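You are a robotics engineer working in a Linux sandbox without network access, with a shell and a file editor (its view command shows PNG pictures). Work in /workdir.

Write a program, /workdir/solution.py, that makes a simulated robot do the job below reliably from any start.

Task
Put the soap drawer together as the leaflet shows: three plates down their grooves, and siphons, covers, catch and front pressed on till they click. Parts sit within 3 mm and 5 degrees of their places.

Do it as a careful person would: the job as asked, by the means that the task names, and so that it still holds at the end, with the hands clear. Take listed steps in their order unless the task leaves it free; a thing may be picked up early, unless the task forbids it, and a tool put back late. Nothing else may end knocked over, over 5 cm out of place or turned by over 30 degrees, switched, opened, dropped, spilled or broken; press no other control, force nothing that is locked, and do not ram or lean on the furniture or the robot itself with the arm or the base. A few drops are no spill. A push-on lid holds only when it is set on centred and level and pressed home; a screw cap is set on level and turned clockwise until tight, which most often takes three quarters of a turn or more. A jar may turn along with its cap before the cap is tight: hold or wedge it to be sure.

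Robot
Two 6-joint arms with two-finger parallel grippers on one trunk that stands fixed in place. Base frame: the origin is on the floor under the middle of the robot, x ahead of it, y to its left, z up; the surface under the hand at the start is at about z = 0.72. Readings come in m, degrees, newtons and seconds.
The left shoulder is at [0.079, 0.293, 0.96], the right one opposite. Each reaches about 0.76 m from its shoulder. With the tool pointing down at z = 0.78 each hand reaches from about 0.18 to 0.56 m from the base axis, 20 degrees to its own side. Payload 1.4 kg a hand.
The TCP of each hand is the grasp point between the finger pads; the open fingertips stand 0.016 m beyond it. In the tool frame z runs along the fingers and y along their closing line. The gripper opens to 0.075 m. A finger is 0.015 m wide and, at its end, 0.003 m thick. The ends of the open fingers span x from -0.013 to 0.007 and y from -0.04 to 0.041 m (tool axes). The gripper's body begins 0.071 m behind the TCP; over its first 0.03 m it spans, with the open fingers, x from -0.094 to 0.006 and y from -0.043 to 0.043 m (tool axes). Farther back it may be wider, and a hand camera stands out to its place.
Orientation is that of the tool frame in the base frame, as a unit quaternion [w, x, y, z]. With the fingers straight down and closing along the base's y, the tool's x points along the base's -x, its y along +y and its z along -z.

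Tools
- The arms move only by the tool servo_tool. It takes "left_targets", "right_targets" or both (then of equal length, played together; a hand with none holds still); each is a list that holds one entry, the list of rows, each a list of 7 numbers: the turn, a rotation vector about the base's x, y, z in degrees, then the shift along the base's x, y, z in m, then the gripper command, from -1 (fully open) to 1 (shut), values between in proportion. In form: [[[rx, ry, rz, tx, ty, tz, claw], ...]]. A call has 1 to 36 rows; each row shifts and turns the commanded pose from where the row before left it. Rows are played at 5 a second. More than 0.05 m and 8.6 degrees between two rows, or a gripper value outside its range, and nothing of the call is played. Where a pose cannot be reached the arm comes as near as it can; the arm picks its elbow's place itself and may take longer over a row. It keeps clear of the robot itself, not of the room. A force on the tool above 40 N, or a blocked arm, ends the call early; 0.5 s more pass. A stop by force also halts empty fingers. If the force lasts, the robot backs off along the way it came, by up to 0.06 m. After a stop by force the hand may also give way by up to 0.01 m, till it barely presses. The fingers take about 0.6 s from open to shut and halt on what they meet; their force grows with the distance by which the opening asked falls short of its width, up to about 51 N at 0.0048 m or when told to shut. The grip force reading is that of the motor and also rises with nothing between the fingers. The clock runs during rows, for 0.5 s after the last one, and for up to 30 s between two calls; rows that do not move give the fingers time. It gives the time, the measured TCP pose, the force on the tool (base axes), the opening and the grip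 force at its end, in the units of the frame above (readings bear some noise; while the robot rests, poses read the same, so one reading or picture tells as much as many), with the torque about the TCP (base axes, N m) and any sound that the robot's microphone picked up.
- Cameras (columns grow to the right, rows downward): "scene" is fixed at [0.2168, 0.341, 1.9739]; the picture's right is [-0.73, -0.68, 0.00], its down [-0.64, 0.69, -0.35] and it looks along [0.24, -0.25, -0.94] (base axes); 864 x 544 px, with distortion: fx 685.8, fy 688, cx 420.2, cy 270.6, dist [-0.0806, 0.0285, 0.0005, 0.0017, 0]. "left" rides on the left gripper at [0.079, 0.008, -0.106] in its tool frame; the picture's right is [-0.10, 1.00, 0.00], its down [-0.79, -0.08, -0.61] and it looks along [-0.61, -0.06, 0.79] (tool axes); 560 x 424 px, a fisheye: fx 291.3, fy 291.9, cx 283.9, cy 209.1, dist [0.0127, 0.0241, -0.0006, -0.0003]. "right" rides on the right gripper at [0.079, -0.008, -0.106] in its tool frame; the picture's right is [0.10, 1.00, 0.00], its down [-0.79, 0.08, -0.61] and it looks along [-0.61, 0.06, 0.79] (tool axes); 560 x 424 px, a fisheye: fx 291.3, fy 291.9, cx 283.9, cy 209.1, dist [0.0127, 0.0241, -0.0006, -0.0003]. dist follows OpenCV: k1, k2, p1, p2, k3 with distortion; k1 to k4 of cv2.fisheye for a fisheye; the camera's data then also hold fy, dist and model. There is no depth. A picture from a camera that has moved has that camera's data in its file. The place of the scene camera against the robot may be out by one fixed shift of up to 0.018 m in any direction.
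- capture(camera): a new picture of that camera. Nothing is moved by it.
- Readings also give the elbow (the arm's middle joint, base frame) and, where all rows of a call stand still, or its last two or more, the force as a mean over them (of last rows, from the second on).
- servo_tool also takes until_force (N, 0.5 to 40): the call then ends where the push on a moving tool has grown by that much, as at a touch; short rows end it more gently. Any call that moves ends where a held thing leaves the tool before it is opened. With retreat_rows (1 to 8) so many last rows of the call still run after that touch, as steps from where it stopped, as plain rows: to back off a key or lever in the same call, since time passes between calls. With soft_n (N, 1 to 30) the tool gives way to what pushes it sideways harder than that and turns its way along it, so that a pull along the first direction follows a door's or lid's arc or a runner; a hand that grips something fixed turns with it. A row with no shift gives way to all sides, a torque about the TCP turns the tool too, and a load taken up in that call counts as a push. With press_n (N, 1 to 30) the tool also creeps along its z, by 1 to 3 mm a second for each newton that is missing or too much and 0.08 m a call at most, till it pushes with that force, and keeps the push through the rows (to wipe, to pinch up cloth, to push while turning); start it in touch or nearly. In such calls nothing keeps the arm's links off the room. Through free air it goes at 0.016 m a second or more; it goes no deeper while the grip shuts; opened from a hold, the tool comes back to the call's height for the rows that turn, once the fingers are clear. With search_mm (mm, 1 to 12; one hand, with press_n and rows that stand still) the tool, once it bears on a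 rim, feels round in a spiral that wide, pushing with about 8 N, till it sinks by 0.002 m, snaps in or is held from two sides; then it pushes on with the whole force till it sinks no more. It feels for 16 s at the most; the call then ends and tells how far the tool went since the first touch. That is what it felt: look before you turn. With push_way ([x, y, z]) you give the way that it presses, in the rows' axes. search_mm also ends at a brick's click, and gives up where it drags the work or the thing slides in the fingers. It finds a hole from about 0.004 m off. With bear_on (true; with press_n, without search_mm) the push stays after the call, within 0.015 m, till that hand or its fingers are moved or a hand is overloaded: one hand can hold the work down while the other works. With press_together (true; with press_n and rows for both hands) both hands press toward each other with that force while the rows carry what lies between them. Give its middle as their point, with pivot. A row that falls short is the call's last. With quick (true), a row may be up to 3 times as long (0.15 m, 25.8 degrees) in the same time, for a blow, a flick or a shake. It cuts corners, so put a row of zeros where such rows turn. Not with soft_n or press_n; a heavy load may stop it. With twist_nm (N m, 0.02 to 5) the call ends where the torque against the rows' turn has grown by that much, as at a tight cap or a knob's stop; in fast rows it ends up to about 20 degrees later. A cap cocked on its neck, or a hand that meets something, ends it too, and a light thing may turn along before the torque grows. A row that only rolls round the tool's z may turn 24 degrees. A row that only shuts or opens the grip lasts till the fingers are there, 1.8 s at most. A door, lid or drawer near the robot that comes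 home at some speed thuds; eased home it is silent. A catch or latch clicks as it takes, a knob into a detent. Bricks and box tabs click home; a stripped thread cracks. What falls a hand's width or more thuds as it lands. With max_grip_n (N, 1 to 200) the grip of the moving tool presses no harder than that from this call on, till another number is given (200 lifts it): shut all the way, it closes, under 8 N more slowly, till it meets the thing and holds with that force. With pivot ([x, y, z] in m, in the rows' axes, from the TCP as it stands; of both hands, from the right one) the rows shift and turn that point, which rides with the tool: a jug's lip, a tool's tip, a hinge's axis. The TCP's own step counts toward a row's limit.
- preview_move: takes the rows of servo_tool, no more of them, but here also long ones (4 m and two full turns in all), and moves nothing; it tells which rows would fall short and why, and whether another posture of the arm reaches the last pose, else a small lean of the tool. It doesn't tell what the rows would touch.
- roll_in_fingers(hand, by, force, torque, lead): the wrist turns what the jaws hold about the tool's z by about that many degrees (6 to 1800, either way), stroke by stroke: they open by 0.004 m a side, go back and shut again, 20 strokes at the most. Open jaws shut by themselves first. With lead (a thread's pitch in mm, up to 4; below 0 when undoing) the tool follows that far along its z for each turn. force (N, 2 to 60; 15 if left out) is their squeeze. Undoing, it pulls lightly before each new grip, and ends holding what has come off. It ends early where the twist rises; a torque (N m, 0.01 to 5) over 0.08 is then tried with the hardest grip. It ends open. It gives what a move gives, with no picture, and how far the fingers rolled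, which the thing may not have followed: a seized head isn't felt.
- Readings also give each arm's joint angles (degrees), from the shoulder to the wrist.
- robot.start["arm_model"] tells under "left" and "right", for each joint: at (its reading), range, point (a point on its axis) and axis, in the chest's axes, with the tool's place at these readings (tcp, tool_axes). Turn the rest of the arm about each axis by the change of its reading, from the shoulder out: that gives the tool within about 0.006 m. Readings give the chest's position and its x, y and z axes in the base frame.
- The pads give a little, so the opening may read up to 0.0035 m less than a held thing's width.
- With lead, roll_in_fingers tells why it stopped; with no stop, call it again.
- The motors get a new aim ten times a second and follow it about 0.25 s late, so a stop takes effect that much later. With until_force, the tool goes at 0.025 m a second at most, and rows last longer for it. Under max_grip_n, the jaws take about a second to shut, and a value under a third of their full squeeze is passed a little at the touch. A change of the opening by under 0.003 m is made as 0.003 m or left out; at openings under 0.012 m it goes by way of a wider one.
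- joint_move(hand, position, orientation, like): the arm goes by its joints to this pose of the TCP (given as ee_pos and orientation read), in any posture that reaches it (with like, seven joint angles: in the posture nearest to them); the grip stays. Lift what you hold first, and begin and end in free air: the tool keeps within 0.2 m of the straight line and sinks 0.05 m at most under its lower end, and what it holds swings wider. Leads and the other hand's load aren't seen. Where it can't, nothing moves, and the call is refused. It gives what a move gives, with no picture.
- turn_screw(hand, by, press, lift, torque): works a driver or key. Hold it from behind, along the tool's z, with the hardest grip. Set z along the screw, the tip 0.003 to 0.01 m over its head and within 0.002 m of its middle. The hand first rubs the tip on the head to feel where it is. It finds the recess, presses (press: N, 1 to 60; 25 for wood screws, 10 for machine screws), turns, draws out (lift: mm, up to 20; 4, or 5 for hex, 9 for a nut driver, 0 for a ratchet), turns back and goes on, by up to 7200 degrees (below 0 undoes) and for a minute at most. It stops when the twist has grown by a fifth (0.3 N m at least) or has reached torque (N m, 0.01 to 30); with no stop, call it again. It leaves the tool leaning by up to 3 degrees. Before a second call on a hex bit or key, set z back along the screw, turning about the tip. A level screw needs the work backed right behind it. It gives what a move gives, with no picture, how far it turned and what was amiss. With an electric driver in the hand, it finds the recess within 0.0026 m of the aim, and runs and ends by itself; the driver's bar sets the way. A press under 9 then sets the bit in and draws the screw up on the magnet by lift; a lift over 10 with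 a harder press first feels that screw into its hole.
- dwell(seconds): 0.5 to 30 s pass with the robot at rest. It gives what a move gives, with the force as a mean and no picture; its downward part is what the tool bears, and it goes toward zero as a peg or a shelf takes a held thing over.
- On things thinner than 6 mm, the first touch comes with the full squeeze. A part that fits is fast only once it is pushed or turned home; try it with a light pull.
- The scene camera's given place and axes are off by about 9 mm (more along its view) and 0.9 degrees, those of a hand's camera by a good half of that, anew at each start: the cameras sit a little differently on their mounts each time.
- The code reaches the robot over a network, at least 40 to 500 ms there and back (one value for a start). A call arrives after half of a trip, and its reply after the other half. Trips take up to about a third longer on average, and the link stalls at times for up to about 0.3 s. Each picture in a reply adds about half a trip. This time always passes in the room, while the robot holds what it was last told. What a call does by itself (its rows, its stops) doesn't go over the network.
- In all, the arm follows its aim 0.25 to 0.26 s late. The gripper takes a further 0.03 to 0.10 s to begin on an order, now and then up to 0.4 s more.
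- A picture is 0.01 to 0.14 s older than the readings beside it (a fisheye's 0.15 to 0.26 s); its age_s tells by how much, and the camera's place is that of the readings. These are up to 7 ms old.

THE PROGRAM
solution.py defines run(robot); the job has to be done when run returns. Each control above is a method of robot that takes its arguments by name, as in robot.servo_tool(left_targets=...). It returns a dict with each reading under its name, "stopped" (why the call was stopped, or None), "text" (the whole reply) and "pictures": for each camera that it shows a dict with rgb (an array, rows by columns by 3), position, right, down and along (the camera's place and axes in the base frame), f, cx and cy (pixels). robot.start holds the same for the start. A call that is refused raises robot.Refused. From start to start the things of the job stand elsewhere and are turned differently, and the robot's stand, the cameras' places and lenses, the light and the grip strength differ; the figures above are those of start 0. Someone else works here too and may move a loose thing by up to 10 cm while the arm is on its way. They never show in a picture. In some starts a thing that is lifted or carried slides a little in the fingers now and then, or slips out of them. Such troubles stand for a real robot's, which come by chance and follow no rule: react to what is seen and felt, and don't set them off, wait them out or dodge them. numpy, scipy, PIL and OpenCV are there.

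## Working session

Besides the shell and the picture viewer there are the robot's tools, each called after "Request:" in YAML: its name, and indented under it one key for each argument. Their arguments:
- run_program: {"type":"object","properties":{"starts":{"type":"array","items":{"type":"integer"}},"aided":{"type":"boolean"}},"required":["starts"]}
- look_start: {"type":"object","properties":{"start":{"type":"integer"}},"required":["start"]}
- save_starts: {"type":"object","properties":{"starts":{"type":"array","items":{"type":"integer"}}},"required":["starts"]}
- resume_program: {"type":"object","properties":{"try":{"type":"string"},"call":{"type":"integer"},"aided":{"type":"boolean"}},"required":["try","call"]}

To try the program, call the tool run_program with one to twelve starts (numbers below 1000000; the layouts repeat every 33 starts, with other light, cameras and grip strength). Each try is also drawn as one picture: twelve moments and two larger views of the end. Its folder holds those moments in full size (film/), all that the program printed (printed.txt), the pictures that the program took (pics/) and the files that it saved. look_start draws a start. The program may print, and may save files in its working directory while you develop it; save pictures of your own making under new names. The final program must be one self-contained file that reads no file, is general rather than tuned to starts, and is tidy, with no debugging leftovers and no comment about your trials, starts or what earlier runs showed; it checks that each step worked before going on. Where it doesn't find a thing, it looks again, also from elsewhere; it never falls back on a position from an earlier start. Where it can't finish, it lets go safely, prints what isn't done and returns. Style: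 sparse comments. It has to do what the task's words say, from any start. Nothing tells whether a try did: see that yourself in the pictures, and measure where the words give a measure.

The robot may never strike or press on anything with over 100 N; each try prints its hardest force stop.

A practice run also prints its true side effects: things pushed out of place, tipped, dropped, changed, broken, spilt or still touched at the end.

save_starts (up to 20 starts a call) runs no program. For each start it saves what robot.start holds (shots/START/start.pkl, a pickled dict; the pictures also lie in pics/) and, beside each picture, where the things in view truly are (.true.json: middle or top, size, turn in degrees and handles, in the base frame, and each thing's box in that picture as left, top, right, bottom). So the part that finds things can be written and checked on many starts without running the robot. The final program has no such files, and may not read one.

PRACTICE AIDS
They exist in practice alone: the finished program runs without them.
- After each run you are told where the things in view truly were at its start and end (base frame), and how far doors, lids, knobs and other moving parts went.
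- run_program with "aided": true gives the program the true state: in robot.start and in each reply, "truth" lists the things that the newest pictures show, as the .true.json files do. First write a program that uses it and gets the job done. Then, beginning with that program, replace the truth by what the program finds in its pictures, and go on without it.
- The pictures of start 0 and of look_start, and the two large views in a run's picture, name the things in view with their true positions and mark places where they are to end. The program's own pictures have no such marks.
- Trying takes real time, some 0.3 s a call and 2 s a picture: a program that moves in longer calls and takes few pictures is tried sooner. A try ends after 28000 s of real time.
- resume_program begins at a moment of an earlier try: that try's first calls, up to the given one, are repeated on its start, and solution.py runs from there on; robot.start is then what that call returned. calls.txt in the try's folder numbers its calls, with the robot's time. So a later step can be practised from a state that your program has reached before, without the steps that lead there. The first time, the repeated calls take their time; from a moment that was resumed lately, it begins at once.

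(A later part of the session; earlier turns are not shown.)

```bash
cd /workdir && cat src/k_job.py
```

```text
class Hands:
    """The moves that the job is made of. Each checks itself, and raises Trouble if it didn't work."""

    def __init__(self, robot):
        self.link = Link(robot, self.hear_click)
        self.bench = Bench(self.link)
        self.planner = Planner(self.bench)
        self.arms, self.parts, self.drawer = self.link.arms, self.bench.parts, self.bench.drawer

    def hear_click(self):
        for part in self.parts:
            part.clicked |= part.parent in self.arms and gap(part.T, self.seat(part))[0] < 0.03

    def go(self, arm, goal):
        """Moves a hand through free air, and tells whether there was a way."""
        way = self.planner.way(arm, goal)
        if way is not None and not arm.play(arm.route(way)):
            raise Trouble(f'the {arm.name} arm was stopped on its way')
        return way is not None

    def travel(self, arm, goal):
        if not (self.go(arm, goal) or (self.go(arm.other, arm.other.home) and self.go(arm, goal))):
            raise Trouble(f'the {arm.name} hand has no clear way')

    def rest(self, arm):
        if gap(arm.T, arm.home)[0] > 0.05:
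            self.travel(arm, arm.home)

    def make_room(self, arm, tools):
        if self.planner.free(arm, np.array(tools), self.planner.rival(arm), floor=0).min() < 0.03:
            self.rest(arm.other)

    def observe(self, arm, points, distance, **wishes):
        for goal in self.planner.vantages(arm, points, distance, **wishes):
            if self.go(arm, goal):
                break

    def two_views(self, arm, points, distance, lowest=0):
        views, across = [], None
        for _ in range(2):
            self.observe(arm, points, distance, across=across, lowest=lowest)
            views += self.bench.look(arm)[0]
            across = points.mean(0) - views[-1].T[:3, 3]
        return views

    def post_lookout(self, arm, part, place, tools):
        """Sends the free hand to where it sees a part enter its seat, across the working hand's own line of sight."""
        width = opening_for(arm.width, LEAVING)
        ahead = [body for T in tools for body in arm.hand(Frame(T), width) + arm.limbs(T) + [Body('berth', BERTH, None, T)]]
        points = apply(place, part.shape.points[::len(part.shape.points) // 24])
        sight = points.mean(0) - (tools[0] @ arm.camera)[:3, 3]
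        arm.other.set_opening(WIDE)
        self.observe(arm.other, points, 0.14 + part.shape.radius, across=sight, avoid=ahead)

    def watch(self, part, *arms):
        if part.parent in self.arms and part.parent.width < 0.4 * part.parent.grip:
            raise Trouble(f'the {part.name} has slipped out')
        expected = part.T
        self.bench.look(*arms, at=part)
        if part.astray or gap(part.T, expected)[1] > 90:
            raise Trouble(f'the {part.name} is not where it should be')

    def approach(self, arm, part, grasp):
        self.make_room(arm, [part.T @ grasp.pose, part.T @ grasp.pose @ BACK])
        arm.set_opening(self.planner.opening(arm, part, grasp))
        self.travel(arm, part.T @ grasp.pose @ BACK)

    def grasp(self, arm, part, grasp, *helpers):
        """Brings the open fingers round a part by sight and shuts them."""
        planned = part.middle
        for move, near in ((BACK, 0.003), (np.eye(4), 0.0015)):
            for turn in range(4):
                self.watch(part, arm, *helpers)
                if np.linalg.norm(part.middle - planned) > 0.012:
                    raise Trouble(f'the {part.name} has moved')
                distance, angle = gap(arm.T, part.T @ grasp.pose @ move)
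                if turn == 3 or (distance < near * (1 + turn / 3) and angle < 2.5):
                    break
                arm.nudge(part.T @ grasp.pose @ move, 0.85)
            if move is BACK:
                arm.nudge(part.T @ grasp.pose, step=0.007)
        miss = twist_between(np.eye(4), inv(arm.T) @ part.T @ grasp.pose)
        arm.set_opening(0)
        if not -0.004 < arm.width - grasp.width < 0.0018 or arm.width < 0.0005:
            part.kind.grasps.cost[part.kind.like(grasp, 0.003)] += 0.7
            arm.set_opening(opening_for(max(arm.width, grasp.width), LEAVING))
            raise Trouble(f'the {arm.name} hand has no hold on the {part.name}')
        part.parent, part.local = arm, nudged(np.eye(4), miss * [0, 1, 0, 1, 0, 1]) @ inv(grasp.pose)
        part.cov, part.grip_cost, arm.grip = doubt(0.1, 0.1), grasp.cost, arm.width
        part.loosen(1.5, [1, 0.5, 1], PADS)

    def over_drawer(self, part):
        return self.drawer.distance(part.middle[None] * [1, 1, 0] + EZ * (BOARD_TOP + 0.001))[0] < 0.02

    def pick(self, part, step):
        arm, grasp, part.T = step
        self.approach(arm, part, grasp)
        inside = part is not self.drawer and self.over_drawer(part)
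        self.grasp(arm, part, grasp)
        part.came_from = part.T
        arm.nudge(shifted(arm.T, EZ * (0.065 if inside else 0.03)), step=0.007)
        self.watch(part, arm)

    def release(self, part, support, place):
        """Lets go of a part, which should then come to rest at this place."""
        arm, part.parent = part.parent, support
        part.T = place
        arm.set_opening(opening_for(arm.width, LEAVING))
        arm.nudge(arm.T @ BACK, step=0.007)
        arm.touched = True

    def put_down(self, part, place):
        arm = part.parent
        self.make_room(arm, [place @ inv(part.local)])
        self.travel(arm, shifted(place, EZ * 0.025) @ inv(part.local))
        self.bench.look(arm, at=part)
        arm.nudge(shifted(place, EZ * 0.006) @ inv(part.local))
        arm.lower(0.016)
        self.release(part, None, pose(rot(EZ, heading(part.T @ inv(place))) @ place[:3, :3], (*part.T[:2, 3], place[2, 3])))
        part.cov = doubt([0.05, 0.05, 2], [3, 3, 0.1])
        self.watch(part, arm)

    def hand_over(self, part, step):
        giver, (taker, grasp, place) = part.parent, step
        self.make_room(giver, [place @ inv(part.local)])
        self.travel(giver, place @ inv(part.local))
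        self.watch(part, giver)
        taker.set_opening(opening_for(grasp.width))
        if not self.go(taker, part.T @ grasp.pose @ BACK):
            raise Trouble(f'the {taker.name} hand has no clear way to the {part.name}')
        self.grasp(taker, part, grasp, giver)
        giver.set_opening(opening_for(giver.width))
        giver.nudge(giver.T @ BACK @ BACK, step=0.01)
        taker.touched = True
        self.watch(part, taker, giver)

    def seat(self, part, shift=0):
        T = self.drawer.T @ shifted(part.seat, shift)
        return T @ pose(rot(EZ, heading(inv(T) @ part.T))) if part.shape is SIPHON else T

    def offset(self, part, shift=0):
        """How far a part is beside its seat and above it, and by how many degrees it is askew."""
        if self.drawer.astray:
            raise Trouble('the drawer has moved')
        seat = self.seat(part, shift)
        x, y, z = apply(inv(seat), part.T[:3, 3])
        return np.hypot(x, y), z, gap(seat, part.T)[1]

    def align(self, arm, part, shift):
        unloaded = arm.force[2]
        for turn in range(7):
            self.watch(part, arm, arm.other)
            beside, above, askew = self.offset(part, shift)
            if (beside < 0.0005 + 0.0001 * turn and askew < 1 + 0.2 * turn and above < 0.004) or arm.force[2] > unloaded + 12:
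                break
            arm.nudge(self.seat(part, shift) @ inv(part.local), 1 if above > 0.008 else 0.6)

    def sink(self, arm, part, aim, low):
        """Lowers an aligned part, at first by a little, and tells whether it has gone in."""
        travel = part.kind.travel
        for height in sorted({travel - 0.007, max(travel - 0.016, low), low}, reverse=True):
            arm.nudge(self.seat(part, aim + EZ * height) @ inv(part.local))
            arm.touched = True
            self.watch(part, arm, arm.other)
            beside, above, askew = self.offset(part)
            if above > height + 0.004 or beside > 0.0025 or askew > 4:
                return above < max(travel - 0.012, 0.004) and beside < 0.0025 and askew < 4
        return True

    def insert(self, part, step):
        arm, grasp, place = step
        travel, low = part.kind.travel, place[2, 3] - self.seat(part)[2, 3]
        seated, entry = place @ grasp.pose, shifted(place, EZ * (travel - low))
        hover = shifted(entry @ grasp.pose, EZ * 0.02)
        self.make_room(arm, [seated, hover, seated @ BACK])
        self.travel(arm, hover)
        self.post_lookout(arm, part, blend(entry, place, 0.15), [entry @ grasp.pose, seated @ BACK])
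        for attempt in range(7):
            aim = self.planner.random.normal(0, 0.0002 * attempt, 3) * [1, 1, 0]
            self.align(arm, part, aim + EZ * (travel + 0.004))
            aligned = arm.order
            if self.sink(arm, part, aim, low) or part.clicked:
                break
            arm.steer(shifted(aligned, EZ * 0.004), 0.005)
        else:
            part.grip_cost += 2
            raise Trouble(f'the {part.name} does not go in')
        if part.snaps and low < 0.001 and self.planner.lean(arm, arm.T) < 0.5:
            self.press(arm, part)
        self.leave(arm, part)

    def press(self, arm, part):
        """Pushes harder and harder till the part clicks."""
        order = arm.order
        for newtons in range(5, 46, 5):
            if part.clicked or arm.force[2] > 34 or not arm.push(order, -EZ * newtons):
                break
        arm.steer(order, 0.005)

    def leave(self, arm, part):
        if arm.force[2] > 6:
            arm.steer(shifted(arm.order, EZ * min(arm.force[2], 20) / 3000))
        self.release(part, self.drawer, self.seat(part))
        part.cov = doubt(0.5, [0.3, 0.3, 1.5])
        self.bench.look(arm, arm.other, at=part)

    def press_anew(self, part):
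        """Takes a part that sits on its seat from above, and presses it home."""
        options = [(*self.planner.insertions(arm, part, part.kind.grasps, pressing=True), arm) for arm in self.arms]
        cost, places, arm = min(options, key=lambda option: option[0].min())
        if np.isinf(cost.min()):
            raise Trouble(f'no hand can press the {part.name}')
        grasp, place = part.kind.grasp(cost.argmin()), places[cost.argmin()]
        part.T = part.T @ inv(self.seat(part)) @ place
        self.approach(arm, part, grasp)
        self.post_lookout(arm, part, place, [place @ grasp.pose])
        self.grasp(arm, part, grasp, arm.other)
        self.press(arm, part)
        if not part.clicked:
            raise Trouble(f'the {part.name} does not click')
        self.leave(arm, part)


class Job(Hands):
    workplace = None

    def overlook(self, arms):
        """Lifts these hands to where they see the whole board, each time from a little elsewhere."""
        for arm in arms:
            x, y, yaw, pitch = self.planner.random.uniform([0.34, 0.18, 3, 10], [0.38, 0.25, 12, 15])
            arm.set_opening(WIDE)
            self.travel(arm, pose(rot(EZ, -yaw * arm.side) @ rot(EY, -pitch) @ DOWN, (x, y * arm.side, 1.02)))

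    def orient(self):
        for arm in self.arms:
            for x, y in ((0.29, 0.28), (0.3, 0.15), (0.28, 0.4)):
                self.travel(arm, pose(rot(EY, 22) @ DOWN, (x, y * arm.side, 0.81)))
                if arm.calibrate():
                    break
        self.overlook(self.arms)
        self.link.call('dwell', seconds=0.5)
        self.bench.find_board()

    def survey(self):
        """Finds everything, and lets each arm learn its errors in a few postures."""
        self.find([self.drawer, *self.parts])
        if self.drawer.local is None:
            raise Trouble('the drawer is not in sight')
        for arm in self.arms:
            self.observe(arm, apply(self.drawer.T, box(-0.1, 0.1, -0.07, 0.07, 0.05, 0.05)), 0.3, lowest=0.86)
            self.bench.look(arm)
            own_half = apply(self.bench.board.T, box(-0.12, 0.02, 0.02 * arm.side, 0.28 * arm.side, 0.05, 0.05))
            self.two_views(arm, own_half, 0.26, 0.85)
            self.rest(arm)

    def find(self, things):
        """Looks for things that are missing: from high up, and then from close by all round."""
        if not things:
            return
        bench, free = self.bench, [arm for arm in self.arms if not self.bench.held(arm)]
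        self.overlook(free)
        for thing in set(things) - {self.drawer}:
            thing.local = None
        views = bench.look(*free)[0]
        things = [thing for thing in things if not bench.locate(thing, views)]
        for arm in free:
            self.rest(arm)
        for arm, (x, y) in itertools.product(free, ((0.32, 0.03), (0.35, 0.3), (0.55, 0.1), (0.55, 0.35))):
            if things:
                views = self.two_views(arm, box(-0.07, 0.07, -0.07, 0.07, 0, 0) + [x, y * arm.side, 0.74], 0.25, 0.84)
                things = [thing for thing in things if not bench.locate(thing, views)]
                self.rest(arm)

    def inspect(self, part):
        """Settles from close by how a part lies."""
        bench, middle = self.bench, part.middle
        if any(np.less(gap(part.T, T), (0.006, 10)).all() for T in bench.rack_places(part)):
            return
        arm = self.arms[int(middle[1] < 0)]
        self.rest(arm.other)
        arm.set_opening(WIDE)
        points = apply(part.T, part.shape.points[::len(part.shape.points) // 12])
        views = self.two_views(arm, points, 0.12 + part.shape.radius, 0.79)
        guesses = [T for T in (part.T, self.seat(part), *bench.rack_places(part)) if gap(T, part.T)[0] < 0.02]
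        found = bench.search(part, part.kind.rests, middle, views, guesses)
        part.local, part.cov, part.astray = found and found[1], doubt(0.5, 0.5), False
        if not found:
            raise Trouble(f'the {part.name} has left its place')
        if self.seated(part):
            part.attach(self.drawer)

    def seated(self, part):
        beside, above, askew = self.offset(part)
        return not part.astray and beside < 0.0025 and above < (0.01 if part.snaps else 0.0025) and askew < 4

    def move_drawer(self, places):
        if self.drawer.parent is None:
            pick, put = self.planner.removal(self.drawer, places)
            self.pick(self.drawer, pick)
            places = [put.place]
        self.put_down(self.drawer, places[0])

    def tend_drawer(self):
        """Keeps the drawer where both hands can work on it."""
        if self.workplace is None or self.drawer.parent or np.greater(gap(self.drawer.T, self.workplace), (0.035, 18)).any():
            self.move_drawer(self.planner.workplaces())
            self.workplace = self.drawer.T

    def assemble(self, part):
        if part.clicked:
            return
        self.find([p for p in self.parts if p.parent is None and (p is part if p.local is None else p.astray)])
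        if part.local is None:
            raise Trouble(f'the {part.name} is not in sight')
        if part.parent is None:
            if not self.over_drawer(part):
                self.tend_drawer()
            self.inspect(part)
        steps = []
        for _ in range(6):
            if part.parent is not self.drawer:
                steps = self.planner.plan(part) or steps[1:]
                if not steps:
                    if part.parent:
                        self.put_down(part, self.planner.parking(part))
                    raise Trouble(f'no way was found to bring the {part.name} to its place')
                (self.pick if part.parent is None else self.hand_over if len(steps) > 1 else self.insert)(part, steps[0])
        if part.snaps and not part.clicked and self.seated(part):
            self.press_anew(part)
        if not (part.clicked if part.snaps else self.seated(part)):
            if part.parent is self.drawer:
                part.attach(None)
                part.astray = False
            raise Trouble(f'the {part.name} does not sit right')

    def recover(self):
        """Gets the hands clear and takes stock of what they hold and of the drawer."""
        bench = self.bench
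        for arm in self.arms:
            load = bench.held(arm)
            if load and load.clicked:
                self.leave(arm, load)
            elif load and arm.width < 0.4 * arm.grip:
                load.attach(None)
                load.astray = True
        for arm in sorted(self.arms, key=lambda arm: bench.held(arm) is not None):
            if self.planner.free(arm, arm.T, self.planner.obstacles() + self.planner.rival(arm)) < 0.015:
                arm.steer(arm.aim(shifted(arm.T, EZ * 0.05) if bench.held(arm) else arm.T @ BACK))
        if self.drawer.astray and self.drawer.parent is None:
            self.find([self.drawer])
        for load in filter(None, map(bench.held, self.arms)):
            if load.astray and load is not self.drawer:
                self.put_down(load, self.planner.parking(load))

    def attempt(self, step, *arguments):
        for tries in range(8):
            try:
                if tries:
                    self.recover()
                return step(*arguments)
            except Trouble as trouble:
                last = trouble
        raise last

    def work(self):
        self.attempt(self.orient)
        self.attempt(self.survey)
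        home = self.drawer.T
        self.attempt(self.tend_drawer)
        for part in self.parts:
            self.attempt(self.assemble, part)
        self.attempt(self.move_drawer, [pose(rot(EZ, heading(home)), (*home[:2, 3], BOARD_TOP))])

    def stand_back(self):
        for load in filter(None, map(self.bench.held, self.arms)):
            self.put_down(load, self.planner.parking(load))
        for arm in self.arms:
            self.rest(arm)


def run(robot):
    job = Job(robot)
    for stage in (job.work, lambda: job.attempt(job.stand_back)):
        try:
            stage()
        except Trouble as trouble:
            print(f'Stopped: {trouble}.')
    undone = [part.name for part in job.parts if part.parent is not job.drawer or part.snaps and not part.clicked]
    print('Not done: ' + ', '.join(undone) if undone else 'The soap drawer is put together.')
```

```bash
cd /workdir && cat src/j_plan.py; cat src/c_shape.py
```

```text
BACK = pose(p=(0, 0, -0.035))
HALF_BACK = pose(p=(0, 0, -0.014))
Step = namedtuple('Step', 'arm grasp place')


def clearance(points, room, obstacles, floor=TABLE):
    """For each set of points, the least distance to the obstacles beyond the room that each point needs."""
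    flat = points.reshape(-1, 3)
    least = np.minimum(flat[:, 2] - floor, 0.09)
    for body in obstacles:
        corners = apply(body.T, body.shape.corners)
        near = np.flatnonzero(flat[:, 2] < corners[:, 2].max() + least)
        for k in (1, 0):
            near = near[(flat[near, k] > corners[:, k].min() - least[near]) & (flat[near, k] < corners[:, k].max() + least[near])]
        if len(near):
            least[near] = np.minimum(least[near], body.distance(flat[near]))
    return (least.reshape(points.shape[:-1]) - room).min(-1)


def cheapest(cost, most):
    return np.argsort(cost)[:min(most, np.isfinite(cost).sum())]


def strain(room):
    return np.where(room > 2, 14 / (np.maximum(room, 2) + 1), np.inf)


def tightness(clear):
    return np.where(clear > 0, 0.002 / (np.maximum(clear, 0) + 0.0012), np.inf)


class Planner:
    """Chooses grasps, hand-overs, viewpoints and ways through free air."""

    def __init__(self, bench):
        self.bench = bench
        self.random = np.random.default_rng(0)

    def obstacles(self, without=None):
        bench = self.bench
        standing = [thing for thing in bench.things() if not {without, *bench.arms} & set(thing.chain())]
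        return standing + bench.stand + [bench.slab, *bench.surroundings, *bench.fixtures] * (bench.board.local is not None)

    def rival(self, arm):
        return arm.other.bodies() + self.bench.borne_by(arm.other) + [Body('berth', BERTH, None, arm.other.T)]

    def free(self, arm, tools, obstacles, loaded=True, floor=TABLE):
        """The clearance of the hand, its load and the forearm at each of these poses."""
        points, room = arm.points(arm.width)
        for thing in self.bench.borne_by(arm) * loaded:
            some = thing.shape.points[::len(thing.shape.points) // 120 + 1]
            points, room = np.vstack([points, apply(inv(arm.T) @ thing.T, some)]), np.r_[room, np.full(len(some), 0.002)]
        return np.minimum(clearance(apply(tools, points), room, obstacles, floor),
                          clearance(arm.forearm(tools), 0.045, obstacles))

    def way(self, arm, goal):
        """Waypoints to a pose that keep clear of everything, or None."""
        start, obstacles = arm.T, self.obstacles() + self.rival(arm)
        options = [[]]
        for rise in (0.04, 0.09, 0.15):
            first, last = (shifted(T, EZ * rise - EX * rise * (T[0, 3] > 0.45) / 2) for T in (start, goal))
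            options += [[first], [last], [first, last]]
        middle = (arm.solve(start)[0] + arm.solve(goal)[0]) / 2
        for spread in np.linspace(5, 30, 40):
            via = arm.kin.forward(middle + self.random.normal(0, spread, 6))
            options += [[via], [shifted(start, EZ * 0.04), via, shifted(goal, EZ * 0.04)]]
        ends = self.free(arm, np.array([start, goal]), obstacles)
        best, best_margin = None, -0.012
        for option in options:
            stops = np.array([start, *option, goal])
            q, room, _ = arm.solve(stops)
            if room[1:-1].min(initial=1) <= 0:
                continue
            tools = arm.kin.forward(np.vstack([np.linspace(a, b, int(np.abs(b - a).max() / 2) + 4) for a, b in zip(q, q[1:])]))
            tools = goal @ inv(tools[-1]) @ tools
            distance, angle = gap(tools[1:], tools[:-1])
            gone = np.r_[0, np.cumsum(distance + angle / 1000)]
            wanted = np.minimum(0.02, np.minimum(ends[0] + 0.25 * gone, ends[1] + 0.25 * (gone[-1] - gone)) - 0.002)
            clear = self.free(arm, tools, obstacles)
            margin = (clear - wanted).min()
            if margin > best_margin and clear.min() > min(0.004, ends.min() - 0.002):
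                best, best_margin = stops[1:], margin
                if margin > 0:
                    break
        return best

    def vantages(self, arm, points, distance, across=None, lowest=0, avoid=()):
        """Poses from which the hand's camera sees these points, if it can at right angles to another line of sight."""
        uniform, count, target = self.random.uniform, 20000, points.mean(0)
        R = rot(EZ, uniform(-180, 180, count)) @ rot(EY, uniform(0, 80, count)) @ rot(EZ, uniform(-180, 180, count)) @ DOWN
        sights = unit(np.c_[uniform(-0.65, 0.65, count), uniform(-0.5, -0.2, count), np.ones(count)])
        ways, ranges = np.einsum('nij,nj->ni', R @ arm.camera[:3, :3], sights), distance * uniform(1, 2, count)
        tools = pose(R, target - ways * ranges[:, None] - R @ arm.camera[:3, 3])
        q, room, _ = arm.solve(tools)
        cost = (2 * ranges / distance + strain(room - 3) + np.abs(q - arm.solve(arm.T)[0]).max(1) / 120
                + 3 * np.abs(ways[:, 2] + 0.72) + np.abs(sights[:, 0]))
        cost[(tools[:, 0, 3] < 0.2) | (tools[:, 2, 3] < lowest)] = np.inf
        if across is not None:
            cost += 3 * (unit(ways[:, :2]) @ unit(across[:2])) ** 2
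        index = []
        for some in np.array_split(cheapest(cost, count), 20):
            if len(some) and len(index) < 80:
                apart = self.free(arm, tools[some], [*self.rival(arm), *avoid])
                cost[some] += 60 * np.maximum(0, 0.035 - apart)
                index += list(some[(apart > 0.012) & (self.free(arm, tools[some], self.obstacles()) > 0.02)])[:80]
        blocking = self.obstacles() + arm.other.bodies() + [body for body in avoid if body.shape is not BERTH]
        for k in index:
            eye = apply(tools[k], arm.camera[:3, 3])
            bodies = [body for body in blocking if body.distance(points).max() > 0.002] + arm.hand(Frame(tools[k]), arm.width)
            cost[k] += 8 * np.any([body.hit(eye, points - eye) < 0.98 for body in bodies], 0).mean()
        return tools[index][cheapest(cost[index], 4)]

    def rate(self, arm, part, place, grasps, rise, spare=TAKING, slack=0.0, care=1.0):
        """For each grasp of a part at a place, its cost and the best of the part's equal poses there."""
        places = place @ part.kind.spins
        tools = places[:, None] @ grasps.pose
        play = np.min([arm.solve(T)[1] for T in (tools, shifted(tools, EZ * rise), tools @ BACK)], 0)
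        cost = strain(play + 2000 * slack * (part.parent is arm))
        obstacles, opening = self.obstacles(part), opening_for(grasps.width, spare)
        for move, width in ((np.eye(4), opening), (np.eye(4), grasps.width), (HALF_BACK, opening), (BACK, opening)):
            spin, index = np.nonzero(np.isfinite(cost))
            if len(index):
                points, room = arm.points(width[index])
                clear = clearance(apply(tools[spin, index] @ move, points), care * (room - slack), obstacles)
                cost[spin, index] += tightness(clear) / 2
        middle, index = apply(place, part.shape.middle), np.isfinite(cost)
        sights = apply(tools[index], arm.camera[:3, 3]) - middle
        cost[index] += np.any([body.hit(middle, sights) < 1 for body in obstacles], 0) + np.maximum(0, 1 - 2 * unit(sights)[:, 2])
        shown = np.abs(unit(sights) @ place[:3, :3]) @ unit(1 / (part.shape.high - part.shape.low))
        cost[index] += 8 * np.maximum(0, 0.6 - shown)
        return cost, tools, places

    def picks(self, arm, part):
        grasps = part.kind.grasps
        costs, _, places = zip(*(self.rate(arm, part, part.T, grasps, 0.03, *margins)
                                 for margins in ((TAKING,), (LEAVING, 0.0015), (LEAVING, 0.0025, 0.25))))
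        cost = np.min([cost + 5 * k for k, cost in enumerate(costs)], 0)
        return cost.min(0) + grasps.cost, places[0][cost.argmin(0)]

    def opening(self, arm, part, grasp):
        """How far the fingers can open round a part."""
        openings = opening_for(grasp.width, np.linspace(TAKING, LEAVING, 5))
        points, room = arm.points(openings)
        clear = clearance(apply(part.T @ grasp.pose, points), room, self.obstacles(part))
        return openings[np.minimum(clear, 0.001).argmax()]

    def lean(self, arm, tools):
        """The sine of the angle by which the wrist stands beside the fingertips."""
        return np.linalg.norm(unit(arm.solve(tools)[2][..., 2, :] - tools[..., :3, 3])[..., :2], axis=-1)

    def insertions(self, arm, part, grasps, slack=0.0, pressing=False):
        """For each grasp, the cost of seating a part with it, or of setting it on for another grasp to press."""
        costs, spots = [], []
        for height in {0, 0 if pressing else part.kind.engaged}:
            place = shifted(self.bench.drawer.T @ part.seat, EZ * height)
            rise = 0 if pressing else part.kind.travel + 0.02 - height
            cost, tools, places = self.rate(arm, part, place, grasps, rise, LEAVING, slack)
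            costs.append(cost + (12 if pressing else 4) * self.lean(arm, tools) ** 2 + (height > 0))
            spots.append(places)
        cost = np.vstack(costs)
        return cost.min(0) + 3 * grasps.cost, np.vstack(spots)[cost.argmin(0)]

    def workplaces(self):
        """Places for the drawer on the table before the board, where both hands reach it upright, the best first."""
        bench, uniform = self.bench, self.random.uniform
        edge = apply(bench.board.T, SLAB.corners)[:, 0].min()
        x, y, yaw = edge - uniform(0.09, 0.135, 400), uniform(-0.1, 0.15, 400), uniform(70, 110, 400)
        places = pose(rot(EZ, yaw), np.c_[x, y, np.full(400, TABLE)])
        outline = np.vstack([DRAWER.points[::12], apply(bench.parts[-1].seat, FRONT.points[::12])])
        clear = clearance(apply(places, outline), 0.01, self.obstacles(bench.drawer), floor=0)
        cost = 10 * (np.abs(x - 0.32) + np.abs(y)) + np.abs(yaw - 90) / 100 + 2 * tightness(clear)
        return places[np.argsort(cost)[:min(5, np.isfinite(cost).sum())]]

    def parking(self, part):
        """A place on the board where a held part can be put down as it is gripped."""
        arm, count = part.parent, 1500
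        R = rot(EZ, self.random.uniform(0, 360, count)) @ self.random.choice(part.kind.rests, count)
        xy = apply(self.bench.board.T, self.random.uniform([-0.1, -0.25, 0], [0, 0.25, 0], (count, 3))) - R @ part.shape.middle
        places = pose(R, np.c_[xy[:, :2], BOARD_TOP - (R[:, 2] @ part.shape.corners.T).min(1)])
        tools = shifted(places, EZ * 0.008) @ inv(part.local)
        cost = strain(arm.solve(shifted(tools, EZ * 0.03))[1]) + tightness(self.free(arm, tools, self.obstacles()))
        return places[cost.argmin()] if np.isfinite(cost.min()) else part.came_from

    def removal(self, thing, places):
        """The steps that pick a thing up and put it down at the first of these places that allows it."""
        picks = {arm: self.picks(arm, thing)[0] for arm in self.bench.arms}
        for place in places:
            costs = {arm: cost + self.rate(arm, thing, place, thing.kind.grasps, 0.04)[0][0] for arm, cost in picks.items()}
            arm = min(costs, key=lambda arm: costs[arm].min())
            if np.isfinite(costs[arm].min()):
                return [Step(arm, thing.kind.grasp(costs[arm].argmin()), T) for T in (thing.T, place)]
        raise Trouble(f'no way was found to move the {thing.name}')

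    def apart(self, giver, given, taken):
        """The clearance between the hands for one grasp of the giver and many of the taker."""
        taker, clear = giver.other, []
        there, letting, taking = np.eye(4), opening_for(given.width), opening_for(taken.width)
        for given_move, given_width, taken_move, taken_width in (
                (there, given.width, HALF_BACK, taking), (there, given.width, there, taking),
                (there, given.width, there, taken.width),
                (there, letting, there, taken.width), (HALF_BACK, letting, there, taken.width)):
            points, room = taker.points(taken_width)
            hand = giver.hand(Frame(given.pose @ given_move), given_width) + [Body('berth', BERTH, None, given.pose @ given_move)]
            clear.append(clearance(apply(taken.pose @ taken_move, points), 1.5 * room, hand, -1))
        return np.min(clear, 0)

    def meeting(self, giver, part, given, taken):
        """Where both hands can hold the part by these grasps, with the cost of that place."""
        count, taker = 6000, giver.other
        R = Rotation.random(count, self.random).as_matrix()
        middles = self.random.uniform([0.36, -0.15, 0.78], [0.54, 0.15, 0.92], (count, 3))
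        places = pose(R, middles - R @ part.shape.middle)
        cost = 8 * (middles[:, 2] - 0.78) + 10 * np.maximum(0, 0.46 - middles[:, 0])
        for arm, grasp in ((giver, given), (taker, taken)):
            for move in (np.eye(4), BACK @ BACK):
                index = np.flatnonzero(np.isfinite(cost))
                cost[index] += strain(arm.solve(places[index] @ grasp.pose @ move)[1] - 4) / 2
        index = cheapest(cost, 200)
        for arm, grasp in ((giver, given), (taker, taken)):
            if len(index):
                index = index[self.free(arm, places[index] @ grasp.pose, self.obstacles(part), loaded=False) > 0.025]
        for k in index:
            clear = clearance(apply(places[k], part.shape.points[::5]), 0.025, self.obstacles(part))
            limbs = taker.limbs(places[k] @ taken.pose)
            if clear > 0 and self.free(giver, places[k] @ given.pose, limbs, loaded=False) > 0.03:
                return cost[k], places[k]
        return np.inf, None

    def onward(self, part, giver, given, ends, relays=0):
        """The cheapest hand-overs from one grasp to the part's seat, as their cost and their steps."""
        taker, grasps = giver.other, part.kind.grasps
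        cost = (grasps.cost + self.random.uniform(0, 1, len(grasps.cost)) if relays else ends[taker][0]).copy()
        cost[grasps.pose[:, :3, 2] @ given.pose[:3, 2] > 0.5] = np.inf
        index = cheapest(cost, 300)
        best = np.inf, []
        if len(index):
            clear = self.apart(giver, given, part.kind.grasp(index))
            cost[index] += 2 * tightness(clear) + 900 * np.maximum(0, 0.006 - clear)
            found = 0
            for k in sorted(index[np.isfinite(cost[index])], key=lambda k: cost[k])[:20]:
                taken = part.kind.grasp(k)
                extra, place = self.meeting(giver, part, given, taken)
                if place is not None:
                    insertion = Step(taker, taken, ends[taker][1][k])
                    rest, steps = self.onward(part, taker, taken, ends) if relays else (0, [insertion])
                    best = min(best, (4 + cost[k] + extra + rest, [Step(taker, taken, place)] + steps), key=lambda b: b[0])
                    found += np.isfinite(rest)
                    if found > 2:
                        break
        return best

    def plan(self, part):
        """Steps that bring a part to its seat: its pick if it lies, any hand-overs, and last the insertion."""
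        ends = {arm: self.insertions(arm, part, part.kind.grasps) for arm in self.bench.arms}
        plans, starts = [], []
        if part.parent:
            arm, grasp = part.parent, Grasp(inv(part.local), part.parent.width, part.grip_cost)
            cost, places = self.insertions(arm, part, Grasp(*(np.array([field]) for field in grasp)), slack=0.002)
            plans.append((cost[0] - 3, [Step(arm, grasp, places[0])]))
            starts.append((0, arm, grasp, []))
        else:
            for arm in self.bench.arms:
                cost, places = self.picks(arm, part)
                k = (cost + ends[arm][0]).argmin()
                plans.append((cost[k] + ends[arm][0][k], [Step(arm, part.kind.grasp(k), P[k]) for P in (places, ends[arm][1])]))
                for _ in range(14):
                    k = cost.argmin()
                    if np.isfinite(cost[k]):
                        grasp = part.kind.grasp(k)
                        starts.append((cost[k], arm, grasp, [Step(arm, grasp, places[k])]))
                        cost[part.kind.like(grasp, 0.008)] = np.inf
        least = min(cost.min() for cost, _ in ends.values())
        for relays in (0, 1):
            for cost, arm, grasp, steps in sorted(starts, key=lambda s: s[0])[:28 - 22 * relays]:
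                if cost + least + 6 * (relays + 1) < min(plan[0] for plan in plans):
                    rest, more = self.onward(part, arm, grasp, ends, relays)
                    plans.append((cost + rest, steps + more))
        cost, steps = min(plans, key=lambda plan: plan[0])
        return steps if np.isfinite(cost) else []
def box(x0, x1, y0, y1, z0, z1):
    return np.array(list(itertools.product((x0, x1), (y0, y1), (z0, z1))), float)


def rounded(x0, x1, y0, y1, z0, z1, radius):
    core = box(x0 + radius, x1 - radius, y0 + radius, y1 - radius, z0 + radius, z1 - radius)
    bulges = np.full((3, 3), 0.27) + 0.73 * np.eye(3), np.full((3, 3), 0.73) - 0.46 * np.eye(3)
    return np.vstack([core + radius * np.sign(core - core.mean(0)) * b for b in np.vstack(bulges)])


def cylinder(radius, z0, z1, x=0, y=0, sides=24):
    a = np.arange(sides) * 2 * np.pi / sides
    return np.array([(x + radius * np.cos(t), y + radius * np.sin(t), z) for z in (z0, z1) for t in a])


def prism(outline, y0, y1):
    return np.array([(x, y, z) for y in (y0, y1) for x, z in outline], float)


class Shape:
    """A union of convex pieces, given by their corners in millimetres, with points along its edges."""

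    def __init__(self, pieces, step=2.0, holes=()):
        self.pieces = [np.asarray(p, float) / 1000 for p in pieces]
        self.corners, self.step = np.vstack(self.pieces), step / 1000
        self.low, self.high = self.corners.min(0), self.corners.max(0)
        self.middle, self.radius = (self.low + self.high) / 2, np.linalg.norm(self.high - self.low) / 2
        planes, rows, count = [], [], 0
        for piece in self.pieces:
            hull = ConvexHull(piece)
            planes.append(np.unique(hull.equations.round(7), axis=0))
            for f, (simplex, others) in enumerate(zip(hull.simplices, hull.neighbors)):
                for k, g in enumerate(others):
                    m, n = hull.equations[f, :3], hull.equations[g, :3]
                    if f < g and m @ n < 0.9999:
                        i, j = np.delete(simplex, k)
                        if np.cross(m, n) @ (piece[j] - piece[i]) < 0:
                            i, j = j, i
                        parts = max(1, round(np.linalg.norm(piece[j] - piece[i]) * 1000 / step))
                        rows += [(count + i, count + j, (s + 0.5) / parts, *m, *n) for s in range(parts)]
            count += len(piece)
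        self.planes = np.vstack(planes).astype(np.float32)
        self.first = np.cumsum([0] + [len(p) for p in planes[:-1]])
        rows = np.array(rows)
        a, b, m, n = self.corners[rows[:, 0].astype(int)], self.corners[rows[:, 1].astype(int)], rows[:, 3:6], rows[:, 6:9]
        points, along = a + rows[:, 2:3] * (b - a), unit(b - a)
        probes = (m + 0.3 * np.cross(m, along), n - 0.3 * np.cross(n, along), unit(m + n))
        free = np.all([self.distance(points + 1e-4 * p) > 0 for p in probes], axis=0)
        self.points, self.along, self.faces = points[free], along[free], np.stack([m, n], 1)[free]
        self.solid = len(self.points)
        out = cylinder(1, 0, 0, sides=36)[:36]
        self.holes = [(radius * out + [x, 0, z]) / 1000 for x, z, radius in holes]
        for hole in self.holes:
            self.points = np.vstack([self.points, hole])
            self.along = np.vstack([self.along, np.cross(EZ, -out)])
            self.faces = np.vstack([self.faces, np.stack([0 * out + EZ, -out], 1)])

    def distance(self, points):
        heights = self.planes[:, :3] @ points.T.astype(np.float32) + self.planes[:, 3:]
        return np.min([h.max(0) for h in np.split(heights, self.first[1:])], axis=0)

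    def hit(self, origin, rays):
        """The multiple of each ray at which it first enters the shape."""
        out = np.full(len(rays), np.inf)
        way = self.middle - origin
        ahead = rays @ way
        near = np.maximum(ahead, 0) ** 2 > (way @ way - self.radius ** 2) * (rays * rays).sum(1)
        if near.any():
            rate = self.planes[:, :3] @ rays[near].T.astype(np.float32) + np.float32(1e-12)
            t = -(self.planes[:, :3] @ origin.astype(np.float32) + self.planes[:, 3])[:, None] / rate
            enter = np.array([e.max(0) for e in np.split(np.where(rate < 0, t, 0), self.first[1:])])
            leave = np.array([e.min(0) for e in np.split(np.where(rate > 0, t, 1e9), self.first[1:])])
            out[near] = np.where(enter < leave, enter, np.inf).min(0)
        return out
```

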